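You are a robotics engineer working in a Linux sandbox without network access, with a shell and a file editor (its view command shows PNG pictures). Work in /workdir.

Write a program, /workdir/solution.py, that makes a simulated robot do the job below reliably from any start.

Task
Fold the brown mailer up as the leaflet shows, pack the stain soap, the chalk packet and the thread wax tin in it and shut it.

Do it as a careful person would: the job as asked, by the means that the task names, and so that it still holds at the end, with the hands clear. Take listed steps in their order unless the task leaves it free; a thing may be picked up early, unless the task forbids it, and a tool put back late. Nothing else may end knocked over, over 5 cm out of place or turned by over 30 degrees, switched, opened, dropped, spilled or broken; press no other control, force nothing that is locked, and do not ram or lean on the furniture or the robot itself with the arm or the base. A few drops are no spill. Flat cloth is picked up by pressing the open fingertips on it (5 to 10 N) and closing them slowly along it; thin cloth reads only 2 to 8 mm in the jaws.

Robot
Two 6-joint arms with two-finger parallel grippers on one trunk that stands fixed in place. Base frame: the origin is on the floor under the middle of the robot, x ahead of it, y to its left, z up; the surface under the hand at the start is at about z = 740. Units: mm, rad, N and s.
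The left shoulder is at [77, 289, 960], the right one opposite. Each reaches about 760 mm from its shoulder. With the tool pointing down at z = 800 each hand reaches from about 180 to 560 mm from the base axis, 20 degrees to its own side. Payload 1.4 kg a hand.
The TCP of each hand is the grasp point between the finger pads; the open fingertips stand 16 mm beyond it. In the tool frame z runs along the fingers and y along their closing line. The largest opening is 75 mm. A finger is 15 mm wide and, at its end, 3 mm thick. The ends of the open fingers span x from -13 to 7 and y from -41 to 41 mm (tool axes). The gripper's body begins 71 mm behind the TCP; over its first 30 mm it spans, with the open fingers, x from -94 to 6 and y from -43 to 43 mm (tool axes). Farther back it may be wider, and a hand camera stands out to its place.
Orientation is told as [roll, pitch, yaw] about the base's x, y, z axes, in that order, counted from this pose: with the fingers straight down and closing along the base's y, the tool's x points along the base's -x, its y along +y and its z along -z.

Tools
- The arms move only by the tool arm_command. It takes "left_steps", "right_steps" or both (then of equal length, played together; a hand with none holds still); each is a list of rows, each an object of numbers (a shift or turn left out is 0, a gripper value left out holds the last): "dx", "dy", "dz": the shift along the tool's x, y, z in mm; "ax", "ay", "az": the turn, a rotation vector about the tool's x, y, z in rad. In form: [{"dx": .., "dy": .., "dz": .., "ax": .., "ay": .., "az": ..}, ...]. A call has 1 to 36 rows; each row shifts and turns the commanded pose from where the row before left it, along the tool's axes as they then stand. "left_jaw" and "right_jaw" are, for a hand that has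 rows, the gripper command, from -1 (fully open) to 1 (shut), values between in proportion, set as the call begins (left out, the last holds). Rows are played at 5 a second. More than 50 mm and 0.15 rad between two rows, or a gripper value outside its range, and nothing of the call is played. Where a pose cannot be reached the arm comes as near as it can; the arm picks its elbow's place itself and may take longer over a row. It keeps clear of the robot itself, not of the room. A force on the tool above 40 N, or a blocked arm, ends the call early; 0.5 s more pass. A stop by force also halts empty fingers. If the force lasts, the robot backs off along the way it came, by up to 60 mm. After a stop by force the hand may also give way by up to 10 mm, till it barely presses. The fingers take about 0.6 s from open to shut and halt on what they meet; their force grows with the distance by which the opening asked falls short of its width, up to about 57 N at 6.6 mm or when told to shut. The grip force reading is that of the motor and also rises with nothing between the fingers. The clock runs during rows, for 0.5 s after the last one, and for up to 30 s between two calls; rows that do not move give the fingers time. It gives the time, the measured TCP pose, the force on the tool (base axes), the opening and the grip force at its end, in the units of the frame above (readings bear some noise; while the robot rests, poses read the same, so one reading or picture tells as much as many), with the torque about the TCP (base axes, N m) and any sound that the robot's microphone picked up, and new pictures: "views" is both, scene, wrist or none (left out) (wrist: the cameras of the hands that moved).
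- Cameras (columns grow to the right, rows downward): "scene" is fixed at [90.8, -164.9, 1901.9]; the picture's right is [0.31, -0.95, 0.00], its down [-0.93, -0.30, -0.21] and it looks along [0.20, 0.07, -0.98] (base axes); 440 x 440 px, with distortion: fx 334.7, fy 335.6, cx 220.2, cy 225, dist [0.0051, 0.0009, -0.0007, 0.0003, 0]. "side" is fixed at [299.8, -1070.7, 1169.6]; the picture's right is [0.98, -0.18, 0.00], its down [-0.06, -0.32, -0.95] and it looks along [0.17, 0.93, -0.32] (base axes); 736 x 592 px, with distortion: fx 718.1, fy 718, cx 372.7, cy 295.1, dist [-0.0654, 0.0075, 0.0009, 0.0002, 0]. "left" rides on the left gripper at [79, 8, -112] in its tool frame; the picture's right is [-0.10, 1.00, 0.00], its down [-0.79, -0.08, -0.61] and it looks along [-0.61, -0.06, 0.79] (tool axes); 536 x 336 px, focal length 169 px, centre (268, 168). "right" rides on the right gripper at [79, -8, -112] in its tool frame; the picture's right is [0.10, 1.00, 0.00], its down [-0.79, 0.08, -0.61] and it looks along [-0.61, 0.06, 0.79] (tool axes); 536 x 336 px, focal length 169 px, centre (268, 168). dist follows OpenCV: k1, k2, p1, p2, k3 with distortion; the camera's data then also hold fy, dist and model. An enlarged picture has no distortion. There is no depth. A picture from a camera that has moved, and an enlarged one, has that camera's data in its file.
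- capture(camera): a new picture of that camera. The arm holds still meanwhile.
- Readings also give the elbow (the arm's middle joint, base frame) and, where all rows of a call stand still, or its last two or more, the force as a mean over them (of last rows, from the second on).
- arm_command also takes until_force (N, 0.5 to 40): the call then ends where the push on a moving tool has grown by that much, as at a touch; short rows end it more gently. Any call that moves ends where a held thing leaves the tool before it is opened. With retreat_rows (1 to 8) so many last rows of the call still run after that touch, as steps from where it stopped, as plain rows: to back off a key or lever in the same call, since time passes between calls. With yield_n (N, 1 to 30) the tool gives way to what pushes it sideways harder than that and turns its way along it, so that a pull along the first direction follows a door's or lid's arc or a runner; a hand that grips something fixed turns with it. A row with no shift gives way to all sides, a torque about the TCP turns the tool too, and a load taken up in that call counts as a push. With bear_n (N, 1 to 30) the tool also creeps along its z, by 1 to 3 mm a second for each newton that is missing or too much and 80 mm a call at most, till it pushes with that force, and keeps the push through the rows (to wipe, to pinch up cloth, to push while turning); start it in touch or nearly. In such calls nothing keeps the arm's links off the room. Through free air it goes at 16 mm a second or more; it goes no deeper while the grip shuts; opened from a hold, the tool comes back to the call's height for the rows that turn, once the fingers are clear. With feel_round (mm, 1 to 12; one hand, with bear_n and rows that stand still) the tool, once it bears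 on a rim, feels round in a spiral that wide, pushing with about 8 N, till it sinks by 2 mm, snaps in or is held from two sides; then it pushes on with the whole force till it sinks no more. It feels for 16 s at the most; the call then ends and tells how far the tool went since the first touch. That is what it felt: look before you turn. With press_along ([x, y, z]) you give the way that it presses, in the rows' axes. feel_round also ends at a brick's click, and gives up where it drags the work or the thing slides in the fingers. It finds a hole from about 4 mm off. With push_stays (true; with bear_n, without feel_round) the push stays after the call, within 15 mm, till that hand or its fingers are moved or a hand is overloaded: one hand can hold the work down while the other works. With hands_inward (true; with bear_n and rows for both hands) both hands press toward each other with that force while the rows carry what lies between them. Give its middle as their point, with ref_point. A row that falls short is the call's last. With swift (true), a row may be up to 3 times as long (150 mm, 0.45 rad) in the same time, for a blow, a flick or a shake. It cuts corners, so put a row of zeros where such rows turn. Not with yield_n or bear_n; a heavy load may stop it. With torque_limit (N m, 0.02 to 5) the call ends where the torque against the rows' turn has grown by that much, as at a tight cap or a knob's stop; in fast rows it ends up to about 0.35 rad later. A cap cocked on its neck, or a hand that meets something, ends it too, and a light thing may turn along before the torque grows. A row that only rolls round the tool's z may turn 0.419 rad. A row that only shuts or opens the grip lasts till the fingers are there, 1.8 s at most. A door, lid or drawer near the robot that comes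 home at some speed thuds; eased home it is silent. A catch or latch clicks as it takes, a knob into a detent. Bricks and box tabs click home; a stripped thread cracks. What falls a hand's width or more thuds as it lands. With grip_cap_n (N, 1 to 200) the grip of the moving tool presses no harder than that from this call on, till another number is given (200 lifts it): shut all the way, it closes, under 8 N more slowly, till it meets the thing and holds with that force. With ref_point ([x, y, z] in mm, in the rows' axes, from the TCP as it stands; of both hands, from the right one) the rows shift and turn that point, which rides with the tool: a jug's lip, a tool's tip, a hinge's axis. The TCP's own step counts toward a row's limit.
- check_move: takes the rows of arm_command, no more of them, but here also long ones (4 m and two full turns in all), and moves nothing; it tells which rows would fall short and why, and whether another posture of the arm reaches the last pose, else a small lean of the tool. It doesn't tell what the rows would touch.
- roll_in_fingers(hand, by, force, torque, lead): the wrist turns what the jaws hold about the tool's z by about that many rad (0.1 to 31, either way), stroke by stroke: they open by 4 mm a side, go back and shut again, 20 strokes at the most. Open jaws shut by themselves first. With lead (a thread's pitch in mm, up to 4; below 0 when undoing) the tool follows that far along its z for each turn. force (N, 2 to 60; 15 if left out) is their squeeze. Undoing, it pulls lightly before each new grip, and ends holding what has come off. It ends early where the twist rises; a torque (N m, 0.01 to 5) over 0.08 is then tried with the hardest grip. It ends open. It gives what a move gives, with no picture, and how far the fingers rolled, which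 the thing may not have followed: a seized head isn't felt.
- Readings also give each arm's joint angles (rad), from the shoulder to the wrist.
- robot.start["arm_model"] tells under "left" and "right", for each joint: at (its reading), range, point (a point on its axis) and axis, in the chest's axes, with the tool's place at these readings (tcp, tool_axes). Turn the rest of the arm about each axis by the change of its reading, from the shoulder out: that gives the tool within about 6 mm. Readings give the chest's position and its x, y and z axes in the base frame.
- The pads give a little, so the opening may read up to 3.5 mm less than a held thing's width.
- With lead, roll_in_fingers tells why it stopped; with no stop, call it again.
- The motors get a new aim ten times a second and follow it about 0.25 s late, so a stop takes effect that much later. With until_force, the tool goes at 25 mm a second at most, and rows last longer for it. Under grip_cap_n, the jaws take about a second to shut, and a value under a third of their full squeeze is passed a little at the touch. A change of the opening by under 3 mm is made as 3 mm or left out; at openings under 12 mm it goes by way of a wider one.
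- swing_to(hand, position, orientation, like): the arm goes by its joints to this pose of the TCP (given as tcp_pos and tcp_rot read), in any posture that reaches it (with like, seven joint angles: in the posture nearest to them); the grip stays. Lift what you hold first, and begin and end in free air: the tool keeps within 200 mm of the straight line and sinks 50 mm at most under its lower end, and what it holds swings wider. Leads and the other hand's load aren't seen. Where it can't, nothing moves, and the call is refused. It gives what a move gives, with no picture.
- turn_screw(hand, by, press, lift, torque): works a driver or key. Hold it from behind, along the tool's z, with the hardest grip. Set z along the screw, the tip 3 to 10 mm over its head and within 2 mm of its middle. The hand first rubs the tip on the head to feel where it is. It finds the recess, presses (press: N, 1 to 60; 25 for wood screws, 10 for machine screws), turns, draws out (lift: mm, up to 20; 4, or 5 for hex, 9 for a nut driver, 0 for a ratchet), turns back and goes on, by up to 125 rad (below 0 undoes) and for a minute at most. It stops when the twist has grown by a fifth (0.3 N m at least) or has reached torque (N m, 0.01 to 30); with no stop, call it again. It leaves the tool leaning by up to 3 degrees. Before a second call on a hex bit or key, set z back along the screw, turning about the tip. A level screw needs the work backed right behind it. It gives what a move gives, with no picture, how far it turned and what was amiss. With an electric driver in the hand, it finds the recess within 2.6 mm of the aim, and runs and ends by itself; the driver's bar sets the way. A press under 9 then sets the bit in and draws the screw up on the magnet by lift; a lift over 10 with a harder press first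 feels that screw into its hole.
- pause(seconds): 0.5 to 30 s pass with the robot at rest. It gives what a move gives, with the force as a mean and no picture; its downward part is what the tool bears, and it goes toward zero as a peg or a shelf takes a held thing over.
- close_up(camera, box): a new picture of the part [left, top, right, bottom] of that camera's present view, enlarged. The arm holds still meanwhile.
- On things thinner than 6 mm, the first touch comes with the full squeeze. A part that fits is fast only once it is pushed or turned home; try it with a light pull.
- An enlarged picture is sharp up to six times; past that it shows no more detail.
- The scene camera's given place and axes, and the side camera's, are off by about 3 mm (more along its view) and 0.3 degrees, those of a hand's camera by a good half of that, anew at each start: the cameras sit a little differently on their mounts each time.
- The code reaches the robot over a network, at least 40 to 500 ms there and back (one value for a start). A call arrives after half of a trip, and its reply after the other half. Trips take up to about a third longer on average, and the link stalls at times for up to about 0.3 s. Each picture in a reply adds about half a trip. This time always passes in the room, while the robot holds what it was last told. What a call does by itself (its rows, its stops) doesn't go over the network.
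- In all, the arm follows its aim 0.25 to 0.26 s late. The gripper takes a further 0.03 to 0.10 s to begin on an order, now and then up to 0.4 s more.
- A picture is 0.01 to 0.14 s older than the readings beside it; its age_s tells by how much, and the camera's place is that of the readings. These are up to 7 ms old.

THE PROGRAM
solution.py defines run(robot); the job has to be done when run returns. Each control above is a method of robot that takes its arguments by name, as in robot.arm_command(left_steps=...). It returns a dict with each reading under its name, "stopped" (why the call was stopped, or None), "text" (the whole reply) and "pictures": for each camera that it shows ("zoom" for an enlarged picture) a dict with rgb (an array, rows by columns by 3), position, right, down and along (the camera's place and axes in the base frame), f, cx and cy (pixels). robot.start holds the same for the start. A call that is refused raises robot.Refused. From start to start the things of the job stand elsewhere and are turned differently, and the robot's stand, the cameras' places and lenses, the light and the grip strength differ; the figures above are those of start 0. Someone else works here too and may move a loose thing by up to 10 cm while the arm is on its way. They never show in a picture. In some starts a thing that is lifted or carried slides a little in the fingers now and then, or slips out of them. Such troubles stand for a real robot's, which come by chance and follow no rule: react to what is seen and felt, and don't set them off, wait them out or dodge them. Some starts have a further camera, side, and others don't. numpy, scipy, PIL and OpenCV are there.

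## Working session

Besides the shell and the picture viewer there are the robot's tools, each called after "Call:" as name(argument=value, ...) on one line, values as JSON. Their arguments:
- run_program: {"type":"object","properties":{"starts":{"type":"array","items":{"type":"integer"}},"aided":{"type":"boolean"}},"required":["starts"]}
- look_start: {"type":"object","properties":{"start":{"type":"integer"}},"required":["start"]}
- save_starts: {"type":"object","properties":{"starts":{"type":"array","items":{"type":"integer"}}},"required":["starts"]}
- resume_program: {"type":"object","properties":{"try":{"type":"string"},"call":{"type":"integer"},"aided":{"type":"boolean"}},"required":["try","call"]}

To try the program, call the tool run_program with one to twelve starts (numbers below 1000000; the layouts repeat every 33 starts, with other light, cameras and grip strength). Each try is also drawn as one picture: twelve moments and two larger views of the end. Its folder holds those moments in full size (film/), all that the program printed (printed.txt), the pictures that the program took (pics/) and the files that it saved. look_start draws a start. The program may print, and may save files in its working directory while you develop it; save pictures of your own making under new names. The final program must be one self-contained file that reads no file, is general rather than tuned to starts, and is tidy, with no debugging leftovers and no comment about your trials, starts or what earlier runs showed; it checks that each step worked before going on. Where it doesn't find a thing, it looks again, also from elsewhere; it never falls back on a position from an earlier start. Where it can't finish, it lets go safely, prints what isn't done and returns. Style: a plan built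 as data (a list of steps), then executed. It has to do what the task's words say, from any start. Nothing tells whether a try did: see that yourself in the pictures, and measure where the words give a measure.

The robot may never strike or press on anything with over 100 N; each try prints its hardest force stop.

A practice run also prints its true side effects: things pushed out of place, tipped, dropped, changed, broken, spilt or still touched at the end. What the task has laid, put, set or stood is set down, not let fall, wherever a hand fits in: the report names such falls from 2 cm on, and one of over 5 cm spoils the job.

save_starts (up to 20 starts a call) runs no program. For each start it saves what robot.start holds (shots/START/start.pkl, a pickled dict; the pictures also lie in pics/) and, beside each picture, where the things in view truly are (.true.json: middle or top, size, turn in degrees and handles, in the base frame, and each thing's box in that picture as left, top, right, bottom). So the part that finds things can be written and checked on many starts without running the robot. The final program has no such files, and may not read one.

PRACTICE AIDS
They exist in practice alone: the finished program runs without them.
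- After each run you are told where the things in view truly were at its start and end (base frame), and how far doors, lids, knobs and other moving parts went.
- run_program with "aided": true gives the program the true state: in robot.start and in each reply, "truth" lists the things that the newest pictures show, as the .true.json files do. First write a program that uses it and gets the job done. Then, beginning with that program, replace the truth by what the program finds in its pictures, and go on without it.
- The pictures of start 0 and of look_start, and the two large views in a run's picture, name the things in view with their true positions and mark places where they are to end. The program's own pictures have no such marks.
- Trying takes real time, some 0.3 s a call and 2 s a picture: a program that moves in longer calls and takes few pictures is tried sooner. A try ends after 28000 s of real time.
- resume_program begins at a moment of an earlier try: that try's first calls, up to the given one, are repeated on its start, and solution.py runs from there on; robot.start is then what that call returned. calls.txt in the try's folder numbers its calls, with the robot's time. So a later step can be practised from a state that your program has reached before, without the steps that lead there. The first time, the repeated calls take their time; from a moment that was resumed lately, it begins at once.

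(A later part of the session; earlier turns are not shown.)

```bash
cd /workdir && cat src/60_items.py src/70_fold.py src/80_plan.py
```

```text
# ---- handling the things

def spot_item(work, item):
    """Find a thing on the table from above, with the hands moved if they may hide it."""
    low, high = work.table.low, work.table.high
    for place in (Work.PARK, Work.ASIDE, (330, 170, 950)):
        work.park(place=place)
        pose = find_item(work.body.scene_view(), item, low, high, tolerance=16)
        if pose:
            work.park()
            closer = find_item(work.body.scene_view(pose.p, 200), item, pose.p[:2] - 80, pose.p[:2] + 80)
            work.places[item] = closer or pose
            return work.places[item]
    raise Failed(f"the {item.name} is not to be seen")


def hand_for(pose):
    return "left" if pose.p[1] > 0 else "right"


def hover(grasp):
    return Waypoint(grasp.shifted(45 * Z - 55 * grasp.r[:, 2]))


def plan_grasp(work, item, pose, packing):
    """The grasp across a thing's width: at its packing lean, or at any lean and a little askew. None if there is none."""
    hand = hand_for(pose)
    arm, outward = work.arms[hand], azimuth(from_shoulder(hand, pose.p))
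    if item.length == item.width:
        choices = [(abs(off) / 3, outward + off, 0) for off in (0, 30, -30, 60, -60)]
    else:
        quarters = (0, 180, 90, 270) if item.length < 60 and not packing else (0, 180)
        choices = [(abs(wrap(pose.yaw + quarter - outward)) / 10 + abs(skew), pose.yaw + quarter + skew, skew)
                   for quarter, skew in product(quarters, (0,) if packing else (0, 10, -10, 18, -18))]
    leans = [item.lean] if packing else [item.lean, 10, 20, 30, 41]
    for _, yaw, _, lean in sorted((cost + abs(lean - item.lean) / 8, yaw, skew, lean)
                                  for (cost, yaw, skew), lean in product(choices, leans)):
        grasp = Pose(pose.p + 6 * Z, facing(yaw, lean, yaw))
        fingers = grasp([(x, y, 0) for x in (-12, 6) for y in (-44, 44)])
        if all(gap_to(i, p, fingers).min() > 3 for i, p in work.places.items() if i != item) \
                and min(arm.slack(grasp), arm.slack(hover(grasp).pose)) > 8:
            return grasp
    return None


def pick(work, item, packing):
    """Take a thing after a last look through the hand's camera. Returns the hand and its pose in the thing's frame."""
    pose = work.places[item]
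    hand = hand_for(pose)
    for _ in range(3):
        grasp = plan_grasp(work, item, pose, packing)
        if grasp is None or hand_for(pose) != hand:
            break
        work.body.travel({hand: [hover(grasp)]}, jaws={hand: 75}, rest=1)
        seen = find_item(work.body.wrist_view(hand), item, pose.p[:2] - 160, pose.p[:2] + 160, tolerance=16)
        if seen is None:
            break
        pose = work.places[item] = seen
        better = plan_grasp(work, item, pose, packing)
        if better and np.linalg.norm(better.p - grasp.p) < 20 and np.linalg.norm(rotvec(better.r @ grasp.r.T)) < 0.3:
            work.body.follow(hand, [Waypoint(better.shifted(h * Z - b * better.r[:, 2]))
                                    for h, b in ((35, 20), (28, 5), (18, 0), (8, 0), (0, 0))])
            work.body.grip(hand, 0, rest=6, grip_cap_n=25)
            check_held(work, hand, item)
            if item.length == item.width or abs(np.cos(np.radians(pose.yaw - azimuth(-better.r[:, 0])))) < 0.99:
                pose = on_table(*pose.p[:2], azimuth(-better.r[:, 0]))
            return hand, Pose(6 * Z, facing(0, np.degrees(np.arccos(-better.r[2, 2]))))
    raise Failed(f"the {item.name} is not where a hand can take it")


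def check_held(work, hand, item):
    if not item.width - 6 < work.arms[hand].width < item.width + 20:
        raise Failed(f"the {item.name} is not between the fingers")


def carry(work, hand, item, waypoints, step=25):
    for waypoint in waypoints:
        work.body.move({hand: [waypoint]}, step)
        check_held(work, hand, item)


def drag(work, item):
    """Draw a thing that is too far off for a grasp towards the shoulder, with the fingertips on its top."""
    pose = work.places[item]
    hand = hand_for(pose)
    out = vec(*unit(from_shoulder(hand, pose.p)), 0)
    start = pose.p + item.height * Z - 8 * out
    r = facing(azimuth(out), min(50, 6 + (np.linalg.norm(from_shoulder(hand, start)) - 440) / 5), azimuth(out))
    work.body.travel({hand: [Waypoint(Pose(start + 30 * Z - 60 * r[:, 2], r))]}, jaws={hand: 20})
    work.body.follow(hand, [Waypoint(Pose(start + h * Z - b * r[:, 2], r)) for h, b in ((20, 20), (12, 5), (6, 0))])
    work.body.move({hand: [Waypoint(Pose(start, r), -5 * Z), Waypoint(Pose(start - 120 * out, r), -5 * Z - 3 * out)]}, 8)
    work.withdraw(hand, 60)


def swept_points(work):
    """Points of the table that the mailer will pass over or stand on."""
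    first, second = raising_place(work.table), working_place(work.table)
    poses = [second]
    if not any(work.shape.values()):
        poses += plan_slide(work.table, work.box, first)[::2] + slide_path(first, second, second.yaw - first.yaw)[::2]
    return np.concatenate([pose(np.r_[BLANK_RIM[0][::5], PRESS_SPOTS[::4]]) for pose in poses])


def waiting_place(work, item, hand, grip, swept):
    """A free place for a thing, where the hand that holds it can put it down and later take it for packing."""
    spots = np.array([(x, -side(hand) * y, TABLE) for x, y in product(range(230, 560, 15), range(290, 560, 15))])
    gaps = [np.linalg.norm(spots[:, None] - swept, axis=-1).min(1) - 75, work.table.room(spots) - 130,
            work.table.inset(spots) - 55, spots[:, 0] - work.table.low[0] - 85]
    gaps += [np.linalg.norm(spots - pose.p, axis=1) - 105 for i, pose in work.places.items() if i != item]
    merit = np.minimum(np.min(gaps, 0), 15) - np.abs(np.linalg.norm(from_shoulder(hand, spots), axis=1) - 350) / 30 \
        - np.linalg.norm(spots - work.places[item].p, axis=1) / 60
    for spot in spots[np.argsort(-merit)[:40]]:
        pose = on_table(*spot[:2], azimuth(from_shoulder(hand, spot)))
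        if work.arms[hand].slack(pose * grip) > 10:
            return pose
    raise Failed(f"there is no free place for the {item.name}")


def set_aside(work, item, swept=None):
    """See to it that a thing lies clear of the mailer's ways, where it can be taken for packing."""
    swept = swept_points(work) if swept is None else swept
    for _ in range(4):
        pose = spot_item(work, item)
        if gap_to(item, pose, swept).min() > 40 and plan_grasp(work, item, pose, True):
            return
        if plan_grasp(work, item, pose, False) is None:
            drag(work, item)
            continue
        hand, grip = pick(work, item, False)
        place = waiting_place(work, item, hand, grip, swept)
        down, held = Waypoint(place * grip), work.arms[hand].goal
        carry(work, hand, item, [Waypoint(held.shifted(24 * Z - 8 * held.r[:, 2])), down.shifted(28 * Z)])
        carry(work, hand, item, [down.shifted(6 * Z), Waypoint(down.pose, -3 * Z)], 6)
        work.withdraw(hand, 70, 75)
    raise Failed(f"the {item.name} does not get to a free place")


def clear_table(work):
    for item in ITEMS:
        spot_item(work, item)
    swept = swept_points(work)
    for item in sorted(ITEMS, key=lambda i: np.linalg.norm(from_shoulder(hand_for(work.places[i]), work.places[i].p))):
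        set_aside(work, item, swept)
    work.look()


def pack(work, item):
    """Set a thing on the mailer's floor; next to a side wall it goes down on its inner edge first."""
    set_aside(work, item, work.box(BLANK_RIM[0][:1] * 0))
    hand, grip = pick(work, item, True)
    s, held = side(hand), work.arms[hand].goal
    flat = Pose((*item.spot, CARD), turn(Z, 90))
    down = Waypoint(work.box * hinge(flat.p + np.sign(item.roll) * item.width / 2 * X, Y, item.roll) * flat * grip)
    beside = Waypoint(work.box * Pose((215 * s, -45, 95), turn(Z, 90)) * grip)
    above = Waypoint(work.box * Pose((item.spot[0] + 0 * s, min(item.spot[1], -15), 95), turn(Z, 90)) * grip)
    carry(work, hand, item, [Waypoint(held.shifted(24 * Z)), beside, above, down.shifted(80 * Z)])
    work.body.follow(hand, [down.shifted(h * Z) for h in (65, 50, 36, 26, 14, 5)])
    check_held(work, hand, item)
    work.body.move({hand: [Waypoint(down.pose, -3 * Z)]}, 3, rest=1)
    work.body.move({hand: [down]})
    work.body.grip(hand, item.width + 10, grip_cap_n=200)
    work.body.move({hand: [down.shifted(25 * Z), down.shifted(90 * Z), above, beside]}, 15)
    del work.places[item]
    work.look("lid")


# ---- folding. A crease keeps about six tenths of the angle that it is bent to, so each is bent well beyond its aim.

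def fold_front(work):
    """Lift the front wall by its edge, get a fingertip under it and bend it far over."""
    body, hand, x, finger = work.body, "right", 42, vec(0, -15, 0)
    work.hold("left", (-12, 28), pointing(14, -25, -X), 25)
    steep, slant = pointing(-5, 6, -X), pointing(-8, 25, -X)

    def edge(angle, across, inward, off=0):
        return work.against("front", (x, -132 - off, 0), {"front": angle}, steep, finger, across, inward)

    def face(angle, across=0, inward=0):
        depth, bend = np.interp(angle, (60, 90), (8, 14)), np.radians(min(angle - 65, 0))
        spot = (x, depth * np.cos(bend) - 130.5, depth * np.sin(bend))
        return work.against("front", spot, {"front": angle}, slant, finger, across, inward)

    body.travel({hand: [work.tip((x, -145, 80), steep, finger)]}, jaws={hand: 30})
    if work.catch(hand, (x, -130.5), Y, steep, finger):
        body.move({hand: [work.tip((x, -131, 0), steep, finger, (0, 9, -4))]})
        body.move({hand: [edge(4, 2, 9), edge(14, 3, 9), edge(30, 4, 7)]}, 2)
        body.move({hand: [edge(30, 0, 0), edge(5, 0, 0, 10)]}, 8)
    body.move({hand: [work.tip((x, -138, 0), slant, finger, -2 * Z), face(6, 0, 1), face(8, 1.5, 5), face(20, 4, 5),
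                      face(35, 4.5, 3)]}, 3)
    body.move({hand: [face(a, 4.3, 2.5) for a in range(48, 149, 10)]}, 8)
    body.robot.pause(seconds=15)
    body.move({hand: [face(a) for a in range(140, 59, -10)]}, 10)
    work.shape["front"] = 83
    for h in (hand, "left"):
        work.withdraw(h)
    work.look("front")


def raise_back(work):
    """Lift the tuck's edge, get a fingertip under it and raise tuck, lid and back wall together."""
    body, hand, x, finger, steep = work.body, "left", -10, vec(5, 20, 0), pointing(28, -10, -X)

    def edge(back, lid, across, inward, off=0):
        angles = {"back": back, "lid": lid, "tuck": min(lid / 3, 6)}
        return work.against("tuck", (x, 313 + off, 0), angles, steep, finger, across, inward)

    def slant(back):
        return pointing(*along(back, [(0, 28, -30), (40, 27, -30), (80, 25, -35), (140, 25, -15)]), -X)

    def face(back, across=0, inward=0, depth=32):
        angles = {"back": back, "lid": np.interp(back, (0, 14, 26, 40, 140), (10, 25, 40, 45, 46)), "tuck": 3}
        bend = np.radians(min(sum(angles.values()) - 60, 0))
        spot = (x, 313 - depth * np.cos(bend), depth * np.sin(bend))
        return work.against("tuck", spot, angles, slant(back), finger, across, inward)

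    body.travel({hand: [work.tip((x, 335, 80), steep, finger)]}, jaws={hand: 40})
    work.hold("right", (0, -12), pointing(0, 25, -Y), 25)
    if work.catch(hand, (x, 313), -Y, steep, finger):
        body.move({hand: [edge(0, 0, -4, 8), edge(0, 0, -1, 8)]})
        body.move({hand: [edge(*row) for row in ((1, 1, 0.5, 7), (3, 3, 1, 7), (6, 6, 1.2, 7), (10, 11, 1.5, 7),
                                                 (12, 15, 1.3, 6.5), (11, 27, 1.3, 6.5), (10, 38, 1.3, 6.5))]}, 5)
        body.move({hand: [edge(10, 38, 0, 2), edge(6, 28, 0, 1, 3), edge(2, 16, 0, 0, 8), edge(0, 4, 0, 0, 15)]}, 10)
    work.shape["lid"] = 10
    work.withdraw("right")
    work.hold("right", (215, 0), pointing(0, 32, -Y))
    body.move({hand: [work.tip((x, 325, 5), slant(0), finger), work.tip((x, 300, 3), slant(0), finger, -2 * Y)]}, 8)
    body.move({hand: [face(a, 1.3, np.interp(a, (2, 20), (2, 0.3))) for a in (2, *range(5, 41, 5))]}, 10)
    body.move({hand: [face(a, 1.3, 0.3) for a in range(45, 101, 5)]}, 15)
    body.move({hand: [face(a) for a in range(95, 34, -10)] + [face(35, depth=-25), face(30, depth=-45)]})
    work.shape.update(back=46, lid=22, tuck=1)
    body.travel({hand: [work.tip((-120, 320, 190), pointing(20, -20, -X))]})
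    work.withdraw("right")
    work.look("back")


def fold_back(work):
    """Bend the raised back wall far over, pushing on the lid just above it."""
    body, hand, first = work.body, "left", work.shape["back"]

    def face(back, across=0, inward=0, off=2, height=38):
        r = pointing(*along(back, [(45, 38, -62), (145, 20, -15)]), -X)
        return work.against("lid", (20, 130 + height, -off), {"back": back, "lid": 22}, r, across=across, inward=inward)

    work.hold("right", (215, 0), pointing(0, 32, -Y))
    body.travel({hand: [work.tip((-120, 320, 190), pointing(20, -20, -X)), work.tip((0, 290, 140), pointing(33, -40, -X))]},
                jaws={hand: 0})
    body.move({hand: [face(first - 10, off=30, height=50), face(first - 8, off=10)]}, 30)
    body.move({hand: [face(a, np.interp(a - first, (0, 40), (0.5, 2.7)), 1) for a in spaced(first, 152, 10)]}, 10)
    body.robot.pause(seconds=15)
    body.move({hand: [face(a) for a in range(145, 64, -10)]
               + [face(65, off=30, height=40), work.tip((-20, 220, 140), pointing(33, -35, -X))]}, 20)
    work.shape.update(back=83, lid=24)
    body.travel({hand: [work.tip((-200, 260, 200), pointing(10, -5, -X))]})
    work.withdraw("right")
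    work.look("front", "back", "lid")


def place_mailer(work):
    """Take the mailer by its front wall and slide it to where it faces the robot."""
    body, hand, goal = work.body, "left", working_place(work.table)
    spot, r = work.panel("front")((-45, -100, 1.5)), pointing(12, 90 - work.shape["front"], -X)
    body.travel({hand: [work.tip((-220, -20, 200), r), work.tip(spot - 90 * r[:, 2], r)]}, jaws={hand: 44})
    body.follow(hand, [work.tip(spot - back * r[:, 2], r) for back in (45, 15, 0)], 15)
    body.grip(hand, 0, rest=5, grip_cap_n=25)
    if not 0.8 < work.arms[hand].width < 6:
        raise Failed("the front wall is not between the fingers")
    waypoints = []
    for work.box in slide_path(work.box, goal, wrap(goal.yaw - work.box.yaw)):
        waypoints.append(work.tip(spot, r, force=-2 * Z))
    body.move({hand: waypoints}, 12)
    work.withdraw(hand, 80, 44)
    work.look("front", "back", "lid")
    if np.linalg.norm(work.box.p - goal.p) > 25 or abs(wrap(work.box.yaw - goal.yaw)) > 6:
        raise Failed("the mailer does not face the robot")


# an ear's angle, and the hand's lean and camera for it
EAR_HANDS = {"back": [(-6, -48, -2, -80), (35, -48, 15, -105), (80, -46, 32, -130), (145, -45, 40, -150)],
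             "front": [(-6, -28, 24, -160), (35, -30, 22, -165), (80, -35, 12, -160), (145, -42, 2, -168)]}


def fold_ear(work, hand, wall):
    """Sweep an ear in, pushing low down so that its wall is not tipped."""
    body, s, name = work.body, side(hand), f"{hand} {wall} ear"
    spot = (144 * s, 75.5) if wall == "back" else (147 * s, -75.5)

    def face(angle, across=0, off=6):
        return work.against(name, (*spot, -off), {name: angle}, leaning(hand, *along(angle, EAR_HANDS[wall])), across=across)

    first = work.shape[name]
    start = face(first, off=20)
    body.move({hand: [start.shifted(work.box.r @ (50 * s, 0, 25))]}, 40, jaws={hand: 0})
    body.follow(hand, [start, face(first, off=13), face(first, 0.3)]
                + [face(a, np.interp(a, (40, 110), (1.2, 1.6))) for a in spaced(first + 12, 150, 10.5)])
    end = face(75, off=22)
    body.move({hand: [face(a) for a in range(150, 79, -10)] + [end, end.shifted(-50 * end.pose.r[:, 2])]}, 15)
    work.shape[name] = 82


def fold_ears(work, hand):
    s, holder = side(hand), other(hand)
    work.hold(holder, (-155 * s, -10), leaning(hand, 31, 7, -60))
    for wall, gate in (("back", work.tip((260 * s, -20, 120), leaning(hand, -40, 0))),
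                       ("front", work.tip((200 * s, -90, 120), leaning(hand, -25, 22, -150)))):
        work.body.travel({hand: [gate]}, jaws={hand: 0})
        fold_ear(work, hand, wall)
    work.body.travel({hand: [work.tip((260 * s, -20, 140), leaning(hand, -31, 7, -120))]})
    work.withdraw(holder)
    work.look("front", "back", "lid")


def open_lid(work):
    """Stand the back wall upright by pressing its left ear down, and bend the lid back out of the way."""
    body, slant, first = work.body, leaning("left", -22, 28, -170), work.shape["back"]

    def ear(back, force=0, above=0):
        return work.tip(work.panel("left back ear", {"back": back})((-145, 118.5 + above, 1.5)), slant, force=-force * Z)

    def face(lid, force=0, off=3):
        r = pointing(-20, np.interp(lid, (-50, 25), (48, 56)), -Y)
        return work.against("lid", (40, 240, CARD + off), {"lid": lid}, r, across=-force)

    gates = {"left": work.tip((-190, -20, 130), slant), "right": work.tip((170, -30, 170), pointing(-20, 48, -Y))}
    body.travel({"left": [gates["left"], ear(first, above=35)]}, jaws={"left": 0})
    body.follow("left", [ear(first, above=20), ear(first, above=10)])
    body.move({"left": [ear(first), ear((first + 90) / 2, 2), ear(91, 4), ear(92, 14)]}, 5)
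    lid = work.shape["lid"]
    work.shape["back"] = 90
    body.travel({"right": [gates["right"], face(lid, off=45)]}, jaws={"right": 0})
    body.follow("right", [face(lid, off=15)] + [face(a, 1.3) for a in spaced(lid - 8, -35, 10)], 15)
    body.move({"right": [face(a, off=8) for a in range(-35, 16, 10)] + [face(20, off=30), gates["right"]]}, 20)
    body.move({"left": [ear(90), ear(90, above=25), gates["left"]]})
    work.shape.update(back=82, lid=-6)
    work.look("back", "lid")


def roll_side(work, hand):
    """Raise a side flap, curl it over the ears, squeeze it shut low down and press its tabs home with the palm."""
    body, s, arm = work.body, side(hand), work.arms[hand]
    finger, steep = vec(0, -20 * s, 0), leaning(hand, -10, 3)

    def flap(outer, curl):
        return {f"{hand} outer": outer, f"{hand} top": curl / 2, f"{hand} inner": curl / 2}

    def edge(outer, curl, across, inward, off=0):
        return work.against(f"{hand} inner", (s * (246 + off), -8, 0), flap(outer, curl), steep, finger, across, inward)

    def face(outer, curl):
        y, *lean = along(outer + curl, [(20, -10, -38, 5), (60, -10, -35.3, 15), (140, 12, -30, 42)])
        return work.against(f"{hand} inner", (234 * s, y, outer / 12 - 12), flap(outer, curl), leaning(hand, *lean), across=1.3)

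    def astride(x, z, opening, lean=0, force=0):
        return work.tip((s * x, 15, z), leaning(hand, lean, 43), (0, s * opening / 2, 0), -force * Z)

    def palm(force):
        return work.tip((100 * s, -47, 73), leaning(hand, 0, 43), (6, 0, -87), -force * Z)

    work.pinch_front(other(hand), 20)
    body.travel({hand: [work.tip((270 * s, -8, 70), steep, finger)]}, jaws={hand: 40})
    if work.catch(hand, (246 * s, -8), -s * X, steep, finger):
        body.move({hand: [edge(0, 0, -4, 8), edge(0, 0, -1, 8)]})
        body.move({hand: [edge(*row) for row in ((1, 2, 0.5, 7), (3, 6, 1, 7), (6, 12, 1.3, 6.5), (9, 22, 1.5, 6),
                                                 (11, 35, 1.5, 5.5), (12, 50, 1.5, 5))]}, 4)
        body.move({hand: [edge(12, 50, 0, 1.5), edge(7, 36, 0, 0.5, 3), edge(3, 22, 0, 0, 10), edge(0, 15, 0, 0, 25)]}, 10)
    low = leaning(hand, -38, 5)
    body.move({hand: [work.tip((275 * s, -10, 15), low)]}, 15, jaws={hand: 0})
    body.follow(hand, [work.tip((255 * s, -10, 5), low), work.tip((238 * s, -10, 5), low, force=-s * X)])
    body.follow(hand, [face(*row) for row in ((8, 22), (18, 28), (30, 33), (45, 38), (60, 42), (75, 46), (88, 52))])
    for opening in (24, 48, 68):
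        body.move({hand: [astride(64, 117, opening, -28, 1)]}, 10, jaws={hand: opening})
    for row in ((54, 104, 68, -25, 2), (48, 90, 66, -23, 3), (47, 74, 64, -20, 4), (53, 59, 56, -16, 4),
                (62, 46, 46, -10, 3), (64, 32, 44, -4, 2), (63, 22, 44, -2, 2)):
        body.follow(hand, [astride(*row)], jaws={hand: row[2]})
    body.move({hand: [astride(76, 21, 30)]}, jaws={hand: 30}, rest=2)
    body.move({hand: [astride(94, 21, 9)]}, 6, jaws={hand: 0}, rest=5)
    if not 6 < arm.width < 12:
        raise Failed(f"the {hand} side wall does not fold shut")
    body.grip(hand, 9, rest=5)
    body.move({hand: [palm(10)]}, 6)
    for force in (18, 26, 30, 33):
        body.move({hand: [palm(force)]}, rest=2)
        if np.linalg.norm(arm.force) > 31:
            break
    work.shape.update(flap(90, 180), **{f"{hand} front ear": 90, f"{hand} back ear": 90}, back=88)
    work.withdraw(hand, 80, 44)
    work.withdraw(other(hand), 60, 44)
    work.look("lid")


def fold_wing(work, hand):
    """Sweep a wing in with shut fingertips, then pinch it against the lid."""
    body, s, name, first = work.body, side(hand), f"{hand} wing", work.shape["lid"]

    def face(angle, lid, opening=0, force=0, off=2):
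        r = pointing(-55 * s, np.interp(angle, (0, 60, 130), (6, 4, -2)), Z)
        finger = (0, -np.sign(r[1, 1]) * opening / 2, 0)
        return work.against(name, (134.3 * s, 202.6, -off), {name: angle, "lid": lid}, r, finger, force)

    gate = work.tip((230 * s, 0, 170), pointing(-45 * s, 5, Z))
    start = face(0, first, off=22)
    work.pinch_front(other(hand), 15)
    body.travel({hand: [gate, start.shifted(work.box.r @ (50 * s, 0, 10))]}, jaws={hand: 0})
    body.follow(hand, [start, face(0, first, off=10), face(0, first + 4, 0, 1)]
                + [face(a, np.interp(a, (0, 30, 80), (first + 6, first + 10, 2)), 0, 2.5) for a in range(15, 76, 15)])
    for opening in (20, 40, 58):
        body.move({hand: [face(75, 2, opening, 2.5)]}, jaws={hand: opening})
    for angle, opening in ((90, 56), (105, 50), (120, 42), (135, 35), (150, 27)):
        body.follow(hand, [face(angle, 0, opening, 2.5 * np.sin(np.radians(angle)))], jaws={hand: opening})
    body.move({hand: [face(166, -2, 12, off=0)]}, jaws={hand: 12}, rest=5)
    for angle, opening in ((150, 30), (130, 44), (105, 58)):
        body.move({hand: [face(angle, 0, opening, off=4)]}, jaws={hand: opening})
    end = face(85, 0, 58, off=10)
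    body.move({hand: [end, end.shifted(work.box.r @ (70 * s, -10, 20))]})
    work.shape[name] = 94
    body.travel({hand: [gate]})
    work.withdraw(other(hand), 60, 44)
    work.look("lid")


def hold_side(work, hand):
    """Press the mailer on the table by the top of a side wall, clear of the lid's way."""
    s, r = side(hand), leaning(hand, -36, 5)
    top = vec(102 * s, 0, 72)
    work.body.travel({hand: [work.tip((220 * s, -30, 170), r), work.tip(top + (25 * s, 0, 45), r)]}, jaws={hand: 0})
    work.body.follow(hand, [work.tip(top + height * Z, r) for height in (25, 14, 6)])
    work.body.move({hand: [work.tip(top, r), work.tip(top, r, force=-18 * Z)]}, 5)


def fold_tuck(work, hand):
    """Pinch the tuck from above and turn it to a right angle."""
    body, first = work.body, work.shape["lid"]

    def pinch(lid, tuck, height=30, torque=0):
        pose = work.panel("tuck", {"lid": lid, "tuck": tuck})
        way = work.tip(pose((45 * side(hand), 250 + height, 1.5)), pose.r @ turn(X, -90) @ leaning(hand, -15, 0, 0))
        return Waypoint(way.pose, torque=work.box.r @ X * torque)

    astride = [pinch(first, 30, height).shifted(work.box.r @ (0, 12, 5)) for height in (100, 80, 55, 32)]
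    body.travel({hand: [work.tip((200 * side(hand), -10, 250), leaning(hand, -20, 35, -60)), astride[0]]}, jaws={hand: 70})
    body.follow(hand, astride[1:])
    body.move({hand: [pinch(first, 30)]}, jaws={hand: 0}, rest=3)
    if not 0.8 < work.arms[hand].width < 6:
        raise Failed("the tuck is not between the fingers")
    body.move({hand: [pinch(np.interp(t, (30, 100), (first, -20)), t, torque=250) for t in range(40, 101, 10)]})
    body.move({hand: [pinch(np.interp(t, (50, 100), (first, -20)), t) for t in range(100, 49, -10)]})
    body.grip(hand, 40)
    body.move({hand: [pinch(first, 50, 60), pinch(first, 50, 95)]})
    work.shape.update(lid=max(first, -2), tuck=42)


def shut_lid(work, hand):
    """Bring the lid down by its tuck, steer the tuck inside the front wall with a finger each side of its crease, and press."""
    body, depth = work.body, 39
    hold_side(work, other(hand))
    fold_tuck(work, hand)

    def push(lid, tuck, force=True, depth=depth, off=1, lean=None):
        pose = work.panel("tuck", {"lid": lid, "tuck": tuck})
        across, bend = force * np.interp(tuck, (50, 100), (0, 240)) / depth, np.radians(tuck)
        down = (force * np.interp(lid, (-8, 30), (30, 210)) - across * (depth + 119 * np.cos(bend))) / (119 * np.sin(bend))
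        return work.tip(pose((0, 250 + depth, -off)), leaning(hand, -15, lean or 23, 0), (0, 31 * side(hand), 0),
                        pose.r @ (0, max(down, -0.6 * across), across))

    def cage(lid, tuck):
        flap, cover = (work.panel(name, {"lid": lid, "tuck": tuck}) for name in ("tuck", "lid"))
        r = leaning(hand, -12, np.interp(lid, (26, 47, 68), (14, 22, 34)), 0)
        point, normal, closing = flap((0, 250 + depth, 0)), cover.r[:, 2], -side(hand) * r[:, 1]
        opening = (cover((0, 200, 0)) - point) @ normal / (closing @ normal)
        lever = cover.inverse()(point + opening * closing)[1] - 130.6
        force = 200 / depth * (flap.r[:, 2] - normal * 119 * np.cos(np.radians(tuck)) / lever)
        return work.tip(point, r, (0, side(hand) * opening / 2, 0), force), opening

    def top(lid, opening, lean, force):
        return work.against("lid", (0, 217, 0), {"lid": lid}, leaning(hand, -12, lean, 0), (0, -side(hand) * opening / 2, 0), force)

    lid, tuck = work.shape["lid"], work.shape["tuck"] + 6
    body.move({hand: [push(lid, tuck, False, 80, 16, 38)]}, jaws={hand: 60})
    body.follow(hand, [push(lid, tuck, False, 60, 16, 33), push(lid, tuck, False, off=13, lean=26), push(lid, tuck, False, off=5)]
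                + [push(*row) for row in ((2, 50), (5, 62), (9, 74), (14, 84), (20, 92), (26, 99))])
    for row in ((28, 100), (34, 105), (40, 110), (47, 114), (54, 117), (59, 117), (64, 116), (68, 113)):
        waypoint, opening = cage(*row)
        body.follow(hand, [waypoint], jaws={hand: opening})
    for row in ((69, 44, 30, 3.5), (70, 54, 22, 3.5), (71, 66, 20, 4)):
        body.move({hand: [top(*row)]}, jaws={hand: row[1]})
    body.follow(hand, [top(lid, 66, 20, 4.5) for lid in (76, 81, 86, 90)])
    body.move({hand: [top(90, 66, 20, 10)]}, rest=3)
    work.shape.update(lid=90, tuck=90)
    for h in (hand, other(hand)):
        work.withdraw(h, 70)
    work.look()


# ---------------------------------------------------------------- the plan

PLAN = [
    ("find the blank", survey),
    *[(f"calibrate the {hand} arm", calibrate, hand, SIGHTS) for hand in HANDS],
    ("clear the table round the blank", clear_table),
    ("slide the blank within reach", slide_blank),
    *[(f"refine the {hand} arm's calibration", calibrate, hand, CLOSE_SIGHTS) for hand in HANDS],
    ("fold the front wall up", fold_front),
    ("raise the back wall", raise_back),
    ("fold the back wall up", fold_back),
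    ("turn the mailer to face the robot", place_mailer),
    *[(f"fold the {hand} ears in", fold_ears, hand) for hand in ("right", "left")],
    ("bend the lid out of the way", open_lid),
    *[(f"roll the {hand} side wall in", roll_side, hand) for hand in ("right", "left")],
    *[(f"pack the {item.name}", pack, item) for item in ITEMS],
    *[(f"fold the {hand} wing", fold_wing, hand) for hand in ("right", "left")],
    ("fold the tuck and shut the lid", shut_lid, "right"),
]
```

```bash
cd /workdir && cat build.py && cat old/dev_v1.py && cat old/dry_v1.py && cat last.sh && cat tools/off.py && ls tools runs | tail -40
```

```text
#!/usr/bin/env python3
"""build.py EXPERIMENT [CHECKPOINT.pkl]: assemble a development solution.py"""
import sys,glob,base64,zlib,pickle
src=''.join(open(f).read() for f in sorted(glob.glob('src/[1-8]*.py')))
state=None
if len(sys.argv)>2:
    raw=open(sys.argv[2],'rb').read(); state=base64.b64encode(zlib.compress(raw)).decode()
    print('try',sys.argv[2].split('/')[-2],'call',pickle.loads(raw)[0])
out=src+open('exp/dev.py').read()+f'\nSTATE={state!r}\n'+open(f'exp/{sys.argv[1]}.py').read()
compile(out,'solution.py','exec'); open('solution.py','w').write(out)

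# ---- development harness
import pickle, copy, base64, zlib, traceback
np.set_printoptions(precision=1, suppress=True, linewidth=220)
_LOG=[]; _SNAP=[]; TRACE=[]
def log(*a):
    open('log.txt','a').write(' '.join(f'{x:.1f}' if isinstance(x,(float,np.floating)) else str(x) for x in a)+'\n')
class Counted:
    def __init__(s,robot,n=0): s._r=robot; s.n=n; s.start=robot.start; s.Refused=robot.Refused
    def __getattr__(s,name):
        k=name;f=getattr(s._r,k)
        def g(**kw):
            r=f(**kw); s.n+=1
            extra=[f'{k}: {v}' for k,v in r.items() if not any(w in k for w in ('tcp','force','torque','grip_','joint','elbow','chest','time','text','stopped','truth','pictures','taken'))]
            if extra and name!='check_move': log('   note',s.n,extra)
            return r
        return g
SHORT=lambda n:n.replace("brown mailer ","").replace('left ','L').replace('right ','R').replace(' wall','').replace('wall ','').replace('lid wing','wing').replace('front ear','fe').replace('back ear','be').replace(' flap','')
ORDER='front back Lfe Rfe Lbe Rbe Louter Ltop Linner Router Rtop Rinner lid Lwing Rwing tuck'.split()
def truth(job,tag='',cams=('scene',),side=True):
    """log the true angles and keep pictures"""
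    b=job.body; T={}
    if TRACE: log('    misses',' '.join('(%.0f %.0f %.0f)'%tuple(job.box.r.T@m) for m in TRACE)); TRACE.clear()
    for cam in cams:
        if cam=='scene': b.scene_view(job.box((0,30,40)),520); r=b.seen
        else: r=b.robot.capture(camera=cam)
        for t in r.get('truth',[]): T[t['name']]=t
        _SNAP.append((tag,list(r['pictures'].values())[0]['rgb']))
    if side and 'side' in job.sidecam:
        v=View(job.sidecam['side']);m=job.box((0,20,70));u=v.project(m);k=230*v.focal[0]/v.pose.inverse()(m)[2]
        H,W=v.rgb.shape[:2];k=min(k,H/1.6-1);u=np.clip(u,[k,k*.8],[W-k,H-k*.8])
        r=b.robot.close_up(camera='side',box=[int(u[0]-k),int(u[1]-k*.8),int(u[0]+k),int(u[1]+k*.8)])
        for t in r.get('truth',[]): T[t['name']]=t
        _SNAP.append((tag,r['pictures']['zoom']['rgb']))
    for i,(t,im) in enumerate(_SNAP):
        if im is not None: cv2.imwrite(f's{i:03d}_{t.replace(" ","_")}.jpg',im[:,:,::-1]); _SNAP[i]=(t,None)
    A={SHORT(n):t['now'] for n,t in T.items() if 'now' in t}
    m=T.get('brown mailer')
    if m:
        P={SHORT(n):t for n,t in T.items()}; frame=on_table(*m['centre'][:2],m['yaw'])
        for wall,k in (('back',1),('front',-1)):
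            for e,sx in (('L',-1),('R',1)):
                n=e+wall[0]+'e'
                if wall not in A and n in P:
                    c=frame.inverse()(P[n]['centre']); G=np.arange(0,170,.5)
                    A[wall]=G[np.argmin([np.linalg.norm((panel_poses(Pose(),{wall:g,LONG[n]:A[n]})[LONG[n]]((sx*128.7,k*96.6,1.5))-c)[1:]) for g in G])]
        if 'lid' not in A and 'back' in A:
            for e,sx in (('L',-1),('R',1)):
                n=e+'wing'
                if 'lid' not in A and n in P:
                    c=frame.inverse()(P[n]['centre']); G=np.arange(-60,120,.5)
                    A['lid']=G[np.argmin([np.linalg.norm((panel_poses(Pose(),{'back':A['back'],'lid':g,LONG[n]:A[n]})[LONG[n]]((sx*122.2,188.7,1.5))-c)[1:]) for g in G])]
    log(f'[{b.robot.n}] {tag}:',' '.join(f'{k}={A[k]:.0f}' for k in ORDER if k in A and abs(A[k])>.5),'| ?',','.join(k for k in ORDER if k not in A),'|',m and (m['centre'],m['yaw'],m['tilt']))
    return A
def zoom(job,tag,point,size=80,cam='side'):
    b=job.body; v=View(job.sidecam['side']) if cam=='side' else b.scene
    u=v.project(point);k=max(size/2*v.focal[0]/v.pose.inverse()(point)[2],20)
    r=b.robot.close_up(camera=cam,box=[int(u[0]-k),int(u[1]-k*.8),int(u[0]+k),int(u[1]+k*.8)])
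    cv2.imwrite(f's{len(_SNAP):03d}_{tag}.jpg',r['pictures']['zoom']['rgb'][:,:,::-1]); _SNAP.append((tag,None))
    A={SHORT(t['name']):t['now'] for t in r.get('truth',[]) if 'now' in t}
    log(f'[{b.robot.n}] {tag}:',' '.join(f'{k}={A[k]:.0f}' for k in ORDER if k in A and abs(A[k])>.5))
    return A
def where(job,*hands,tag=''):
    for h in hands:
        a=job.arms[h];p=a.pose()
        log('   ',tag,h[0],'tip',job.box.inverse()(p.p),'miss',job.box.r.T@(p.p-a.goal.p),'read',-job.box.r.T@a.force,'felt',job.box.r.T@a.felt(),'w',a.width)
def checkpoint(job,name):
    r=job.body.robot; job.body.robot=None; seen,rep=job.body.seen,job.body.reply; job.body.seen=job.body.reply=None
    def enc(o):
        if isinstance(o,(Job,Body,Arm,Pose,View)) or type(o).__module__==Job.__module__ and hasattr(o,'__dict__'): return ('@obj',type(o).__name__,enc(o.__dict__))
        if isinstance(o,dict): return {k:enc(v) for k,v in o.items()}
        if isinstance(o,(list,tuple)): return type(o)(enc(v) for v in o)
        if isinstance(o,np.ndarray) and o.ndim==3 and o.size>1e5: return ('@zeros',o.shape,str(o.dtype))
        return o
    pickle.dump((r.n,enc(job)),open(f'ck_{name}.pkl','wb')); job.body.robot=r; job.body.seen,job.body.reply=seen,rep
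    log(f'checkpoint {name} at call {r.n}')
def restore(robot):
    def dec(o):
        if isinstance(o,tuple) and len(o)==3 and isinstance(o[0],str) and o[0]=='@obj':
            c=globals()[o[1]];x=c.__new__(c);x.__dict__.update(dec(o[2]));return x
        if isinstance(o,tuple) and len(o)==3 and isinstance(o[0],str) and o[0]=='@zeros': return np.zeros(o[1],o[2])
        if isinstance(o,dict): return {k:dec(v) for k,v in o.items()}
        if isinstance(o,(list,tuple)): return type(o)(dec(v) for v in o)
        return o
    n,e=pickle.loads(zlib.decompress(base64.b64decode(STATE)));job=dec(e);job.body.robot=Counted(robot,n);job.body.seen=None;job.body.reply=robot.start;job.arms=job.body.arms
    for a in job.arms.values(): a.push=np.r_[a.push,np.zeros(6-len(a.push))]
    job.__dict__.setdefault('shape',{}); job.__dict__.setdefault('edge',0)
    return job
LONG={SHORT('brown mailer '+n):n for n in []}
for _n in PANELS: LONG[_n.replace('left ','L').replace('right ','R').replace('front ear','fe').replace('back ear','be')]=_n
DRY=False
def expect(w,**k): return w
def believe(job,A,**want):
    job.shape.update({LONG[k]:v for k,v in want.items()})
    job.shape.update({LONG[k]:v for k,v in A.items() if k in LONG})
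def run(robot):
    if STATE: job=restore(robot)
    else:
        job=Job(Counted(robot)); job.sidecam={k:v for k,v in robot.start['pictures'].items() if k=='side'}
    try: experiment(job)
    except Exception: log(traceback.format_exc())
#!/usr/bin/env python3
"""dry.py EXP [x y yaw] : run exp's dry(job) with ideal arms; report self-avoid gaps and clearances; draw v/d.png"""
import os,sys,traceback
os.chdir('/workdir'); exec(open('tools/off.py').read()); exec(open('exp/dev.py').read()); STATE=None
def log(*a): pass
exec(open('tools/geo.py').read())
class Fake:
    start=start(14); n=0
    def pause(s,**k): return s.start
job=Job(Fake()); job.box=on_table(*map(float,sys.argv[2:5])) if len(sys.argv)>4 else None
DRY=True; EXPECT={}; KEEP=[]; OPEN={h:75 for h in HANDS}; IMS=[]; LIM=float(os.environ.get('LIM',8)); AZ=float(os.environ.get('AZ',-20)); EL=float(os.environ.get('EL',30)); TAG=['']; QUIET=[False]
_against=Job.against
def against(self,panel,spot,angles,*a,**k):
    w=_against(self,panel,spot,angles,*a,**k); EXPECT[id(w[0])]={**self.shape,**angles}; KEEP.append(w); return w
Job.against=against
def expect(w,**angles):
    EXPECT[id(w[0])]={**job.shape,**{LONG[k]:v for k,v in angles.items()}}; KEEP.append(w); return w
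NOW=[None]
def move(self,ways,step=25,angle=.1,jaws=None,**o):
    OPEN.update(jaws or {}); tracks={}; bad=0
    for h,W in ways.items():
        a=self.arms[h]; T=tracks[h]=[]; pose,push,q=a.goal,a.push,a.aim; A0=NOW[0] or dict(job.shape)
        for w in W:
            g,f=w if isinstance(w,tuple) else (w,np.zeros(6)); f=np.r_[f,np.zeros(6-len(f))]; A1=EXPECT.get(id(g)); P=between(pose,[g],max(step,15),angle)
            for i,p in enumerate(P):
                t=(i+1)/len(P); F=push+(f-push)*t; q2=a.solve(p,q,F)
                if q2 is None:
                    q2=a.solve(p,q,F,margin=-1); bad=bad+1; bad<2 and print('   !! UNREACHABLE',h,TAG[0],job.box.inverse()(p.p),None if q2 is None else np.degrees(q2))
                q=q if q2 is None else q2
                T.append((q,q+a.torques(q,F)/a.STIFFNESS,None if A1 is None else {k:A0.get(k,0)*(1-t)+A1.get(k,0)*t for k in PANELS}))
            pose,push=g,f; A0=A1 or A0
        a.goal,a.push=pose,push
    worst=np.full(3,999.); C={}; J=99
    for i in range(max(map(len,tracks.values()))):
        S={h:tracks[h][min(i,len(tracks[h])-1)] if h in tracks else (self.arms[h].aim,self.arms[h].sent,None) for h in HANDS}
        worst=np.minimum(worst,self_gaps(self.arms,{h:S[h][1] for h in HANDS},OPEN)); A={}
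        if any(np.abs(S[h][1]-S[h][0]).max()>.05 for h in HANDS): worst=np.minimum(worst,self_gaps(self.arms,{h:S[h][1 if h in tracks else 0] for h in HANDS},OPEN))
        for h in tracks:
            if S[h][2]: A.update({k:v for k,v in S[h][2].items() if abs(v-job.shape.get(k,0))>1e-6}); NOW[0]=S[h][2]
        A={**job.shape,**A} if any(S[h][2] for h in tracks) else (NOW[0] or job.shape)
        if any(S[h][2] for h in tracks): NOW[0]=A
        for h in HANDS:
            a=self.arms[h]
            if h in tracks: J=min(J,np.degrees(np.minimum(S[h][1]-a.low,a.high-S[h][1]).min()))
            for k,g in clearances(parts(h,S[h][0]),job.box,A,LIM).items():
                if (h in tracks or NOW[0]) and not (k[0] in ('f+','f-') and h not in tracks and np.linalg.norm(a.push[:3])>9 and k[1] in ('table','floor','left outer','right outer')): C[(h[0],)+k]=min(g,C.get((h[0],)+k,99))
    for h in tracks: a=self.arms[h]; a.q=a.aim=tracks[h][-1][0]; a.sent=tracks[h][-1][1]
    if not QUIET[0]: print(f'{TAG[0]:9s}',''.join(h[0] for h in ways),'arms %.0f body %.0f J %.0f |'%(worst[0],worst[1:].min(),J),' '.join(f"{h}:{p}/{SHORT(n)}={g:.0f}" for (h,p,n),g in C.items() if not (p in ("f+","f-") and n=="table" and g>-3)))
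    TAG[0]=''
def parts(h,q):
    a=job.arms[h]; fix=a.true(q,weight=a.weight(q)-a.torques(q,a.push))*a.nominal(q).inverse(); return {k:fix(v) for k,v in hand_points(a,q,OPEN[h]).items()}
Body.move=move
Body.grip=lambda s,h,o,**k:OPEN.update({h:o})
Body.follow=lambda s,h,W,step=10,jaws=None,**k:move(s,{h:W},step,jaws=jaws)
Arm.pose=lambda s:s.goal if hasattr(s,'goal') else s.true(s.q)
def truth(job,tag='',*a,**k):
    IMS.append(draw(job.box,NOW[0] or job.shape,[parts(h,job.arms[h].aim) for h in HANDS],AZ,EL,size=380,label=tag)); print('--',tag); return {}
zoom=lambda job,tag,*a,**k:truth(job,tag)
def believe(job,A,**want): job.shape.update({LONG[k]:v for k,v in want.items()}); NOW[0]=None
where=lambda *a,**k:None
checkpoint=lambda *a:None
Job.locate=lambda *a,**k:1
exec(open(f'exp/{sys.argv[1]}.py').read())
QUIET[0]=True; _b=job.box; job.box=on_table(2000,0,0); job.park(); job.box=_b; QUIET[0]=False
try: dry(job)
except Exception: traceback.print_exc()
if IMS:
    while len(IMS)%4: IMS.append(IMS[0]*0)
    cv2.imwrite('v/d.png',np.vstack([np.hstack(IMS[i:i+4]) for i in range(0,len(IMS),4)]))
#!/bin/bash
# last.sh [cols] [height] [glob]: newest run's log and a montage of its snapshots
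cd /workdir; R=${R:-$(ls -dt runs/*/ | head -1)}; echo $R; cut -c1-260 $R/log.txt | tail -${N:-70}
F=$(ls $R/${3:-s*}.jpg 2>/dev/null); [ -n "$F" ] && python3 mont.py v/a.png ${1:-4} ${2:-330} $F
true
import glob,pickle,sys
exec(''.join(open(f).read() for f in sorted(glob.glob('/workdir/src/[1-8]*.py'))))
np.set_printoptions(precision=1,suppress=True,linewidth=200)
def log(*a): print(*a)
def start(n): return pickle.load(open(f'/workdir/shots/{n}/start.pkl','rb'))
036_start14
037_start14
038_start14
039_start14
040_start14
041_start14
042_start14
043_start14
044_start14
045_start14
046_start14
047_start14
048_start14
049_start14
050_start14
051_start14
052_start14
053_start14
054_start14
055_start14
056_start14
057_start14

tools:
col.pkl
fit.py
fitcol.py
fitcol2.py
geo.py
maps.py
o1.py
o2.py
o3.py
o4.py
o5.py
o6.py
off.py
spheres.pkl
t1.py
t_items.py
```

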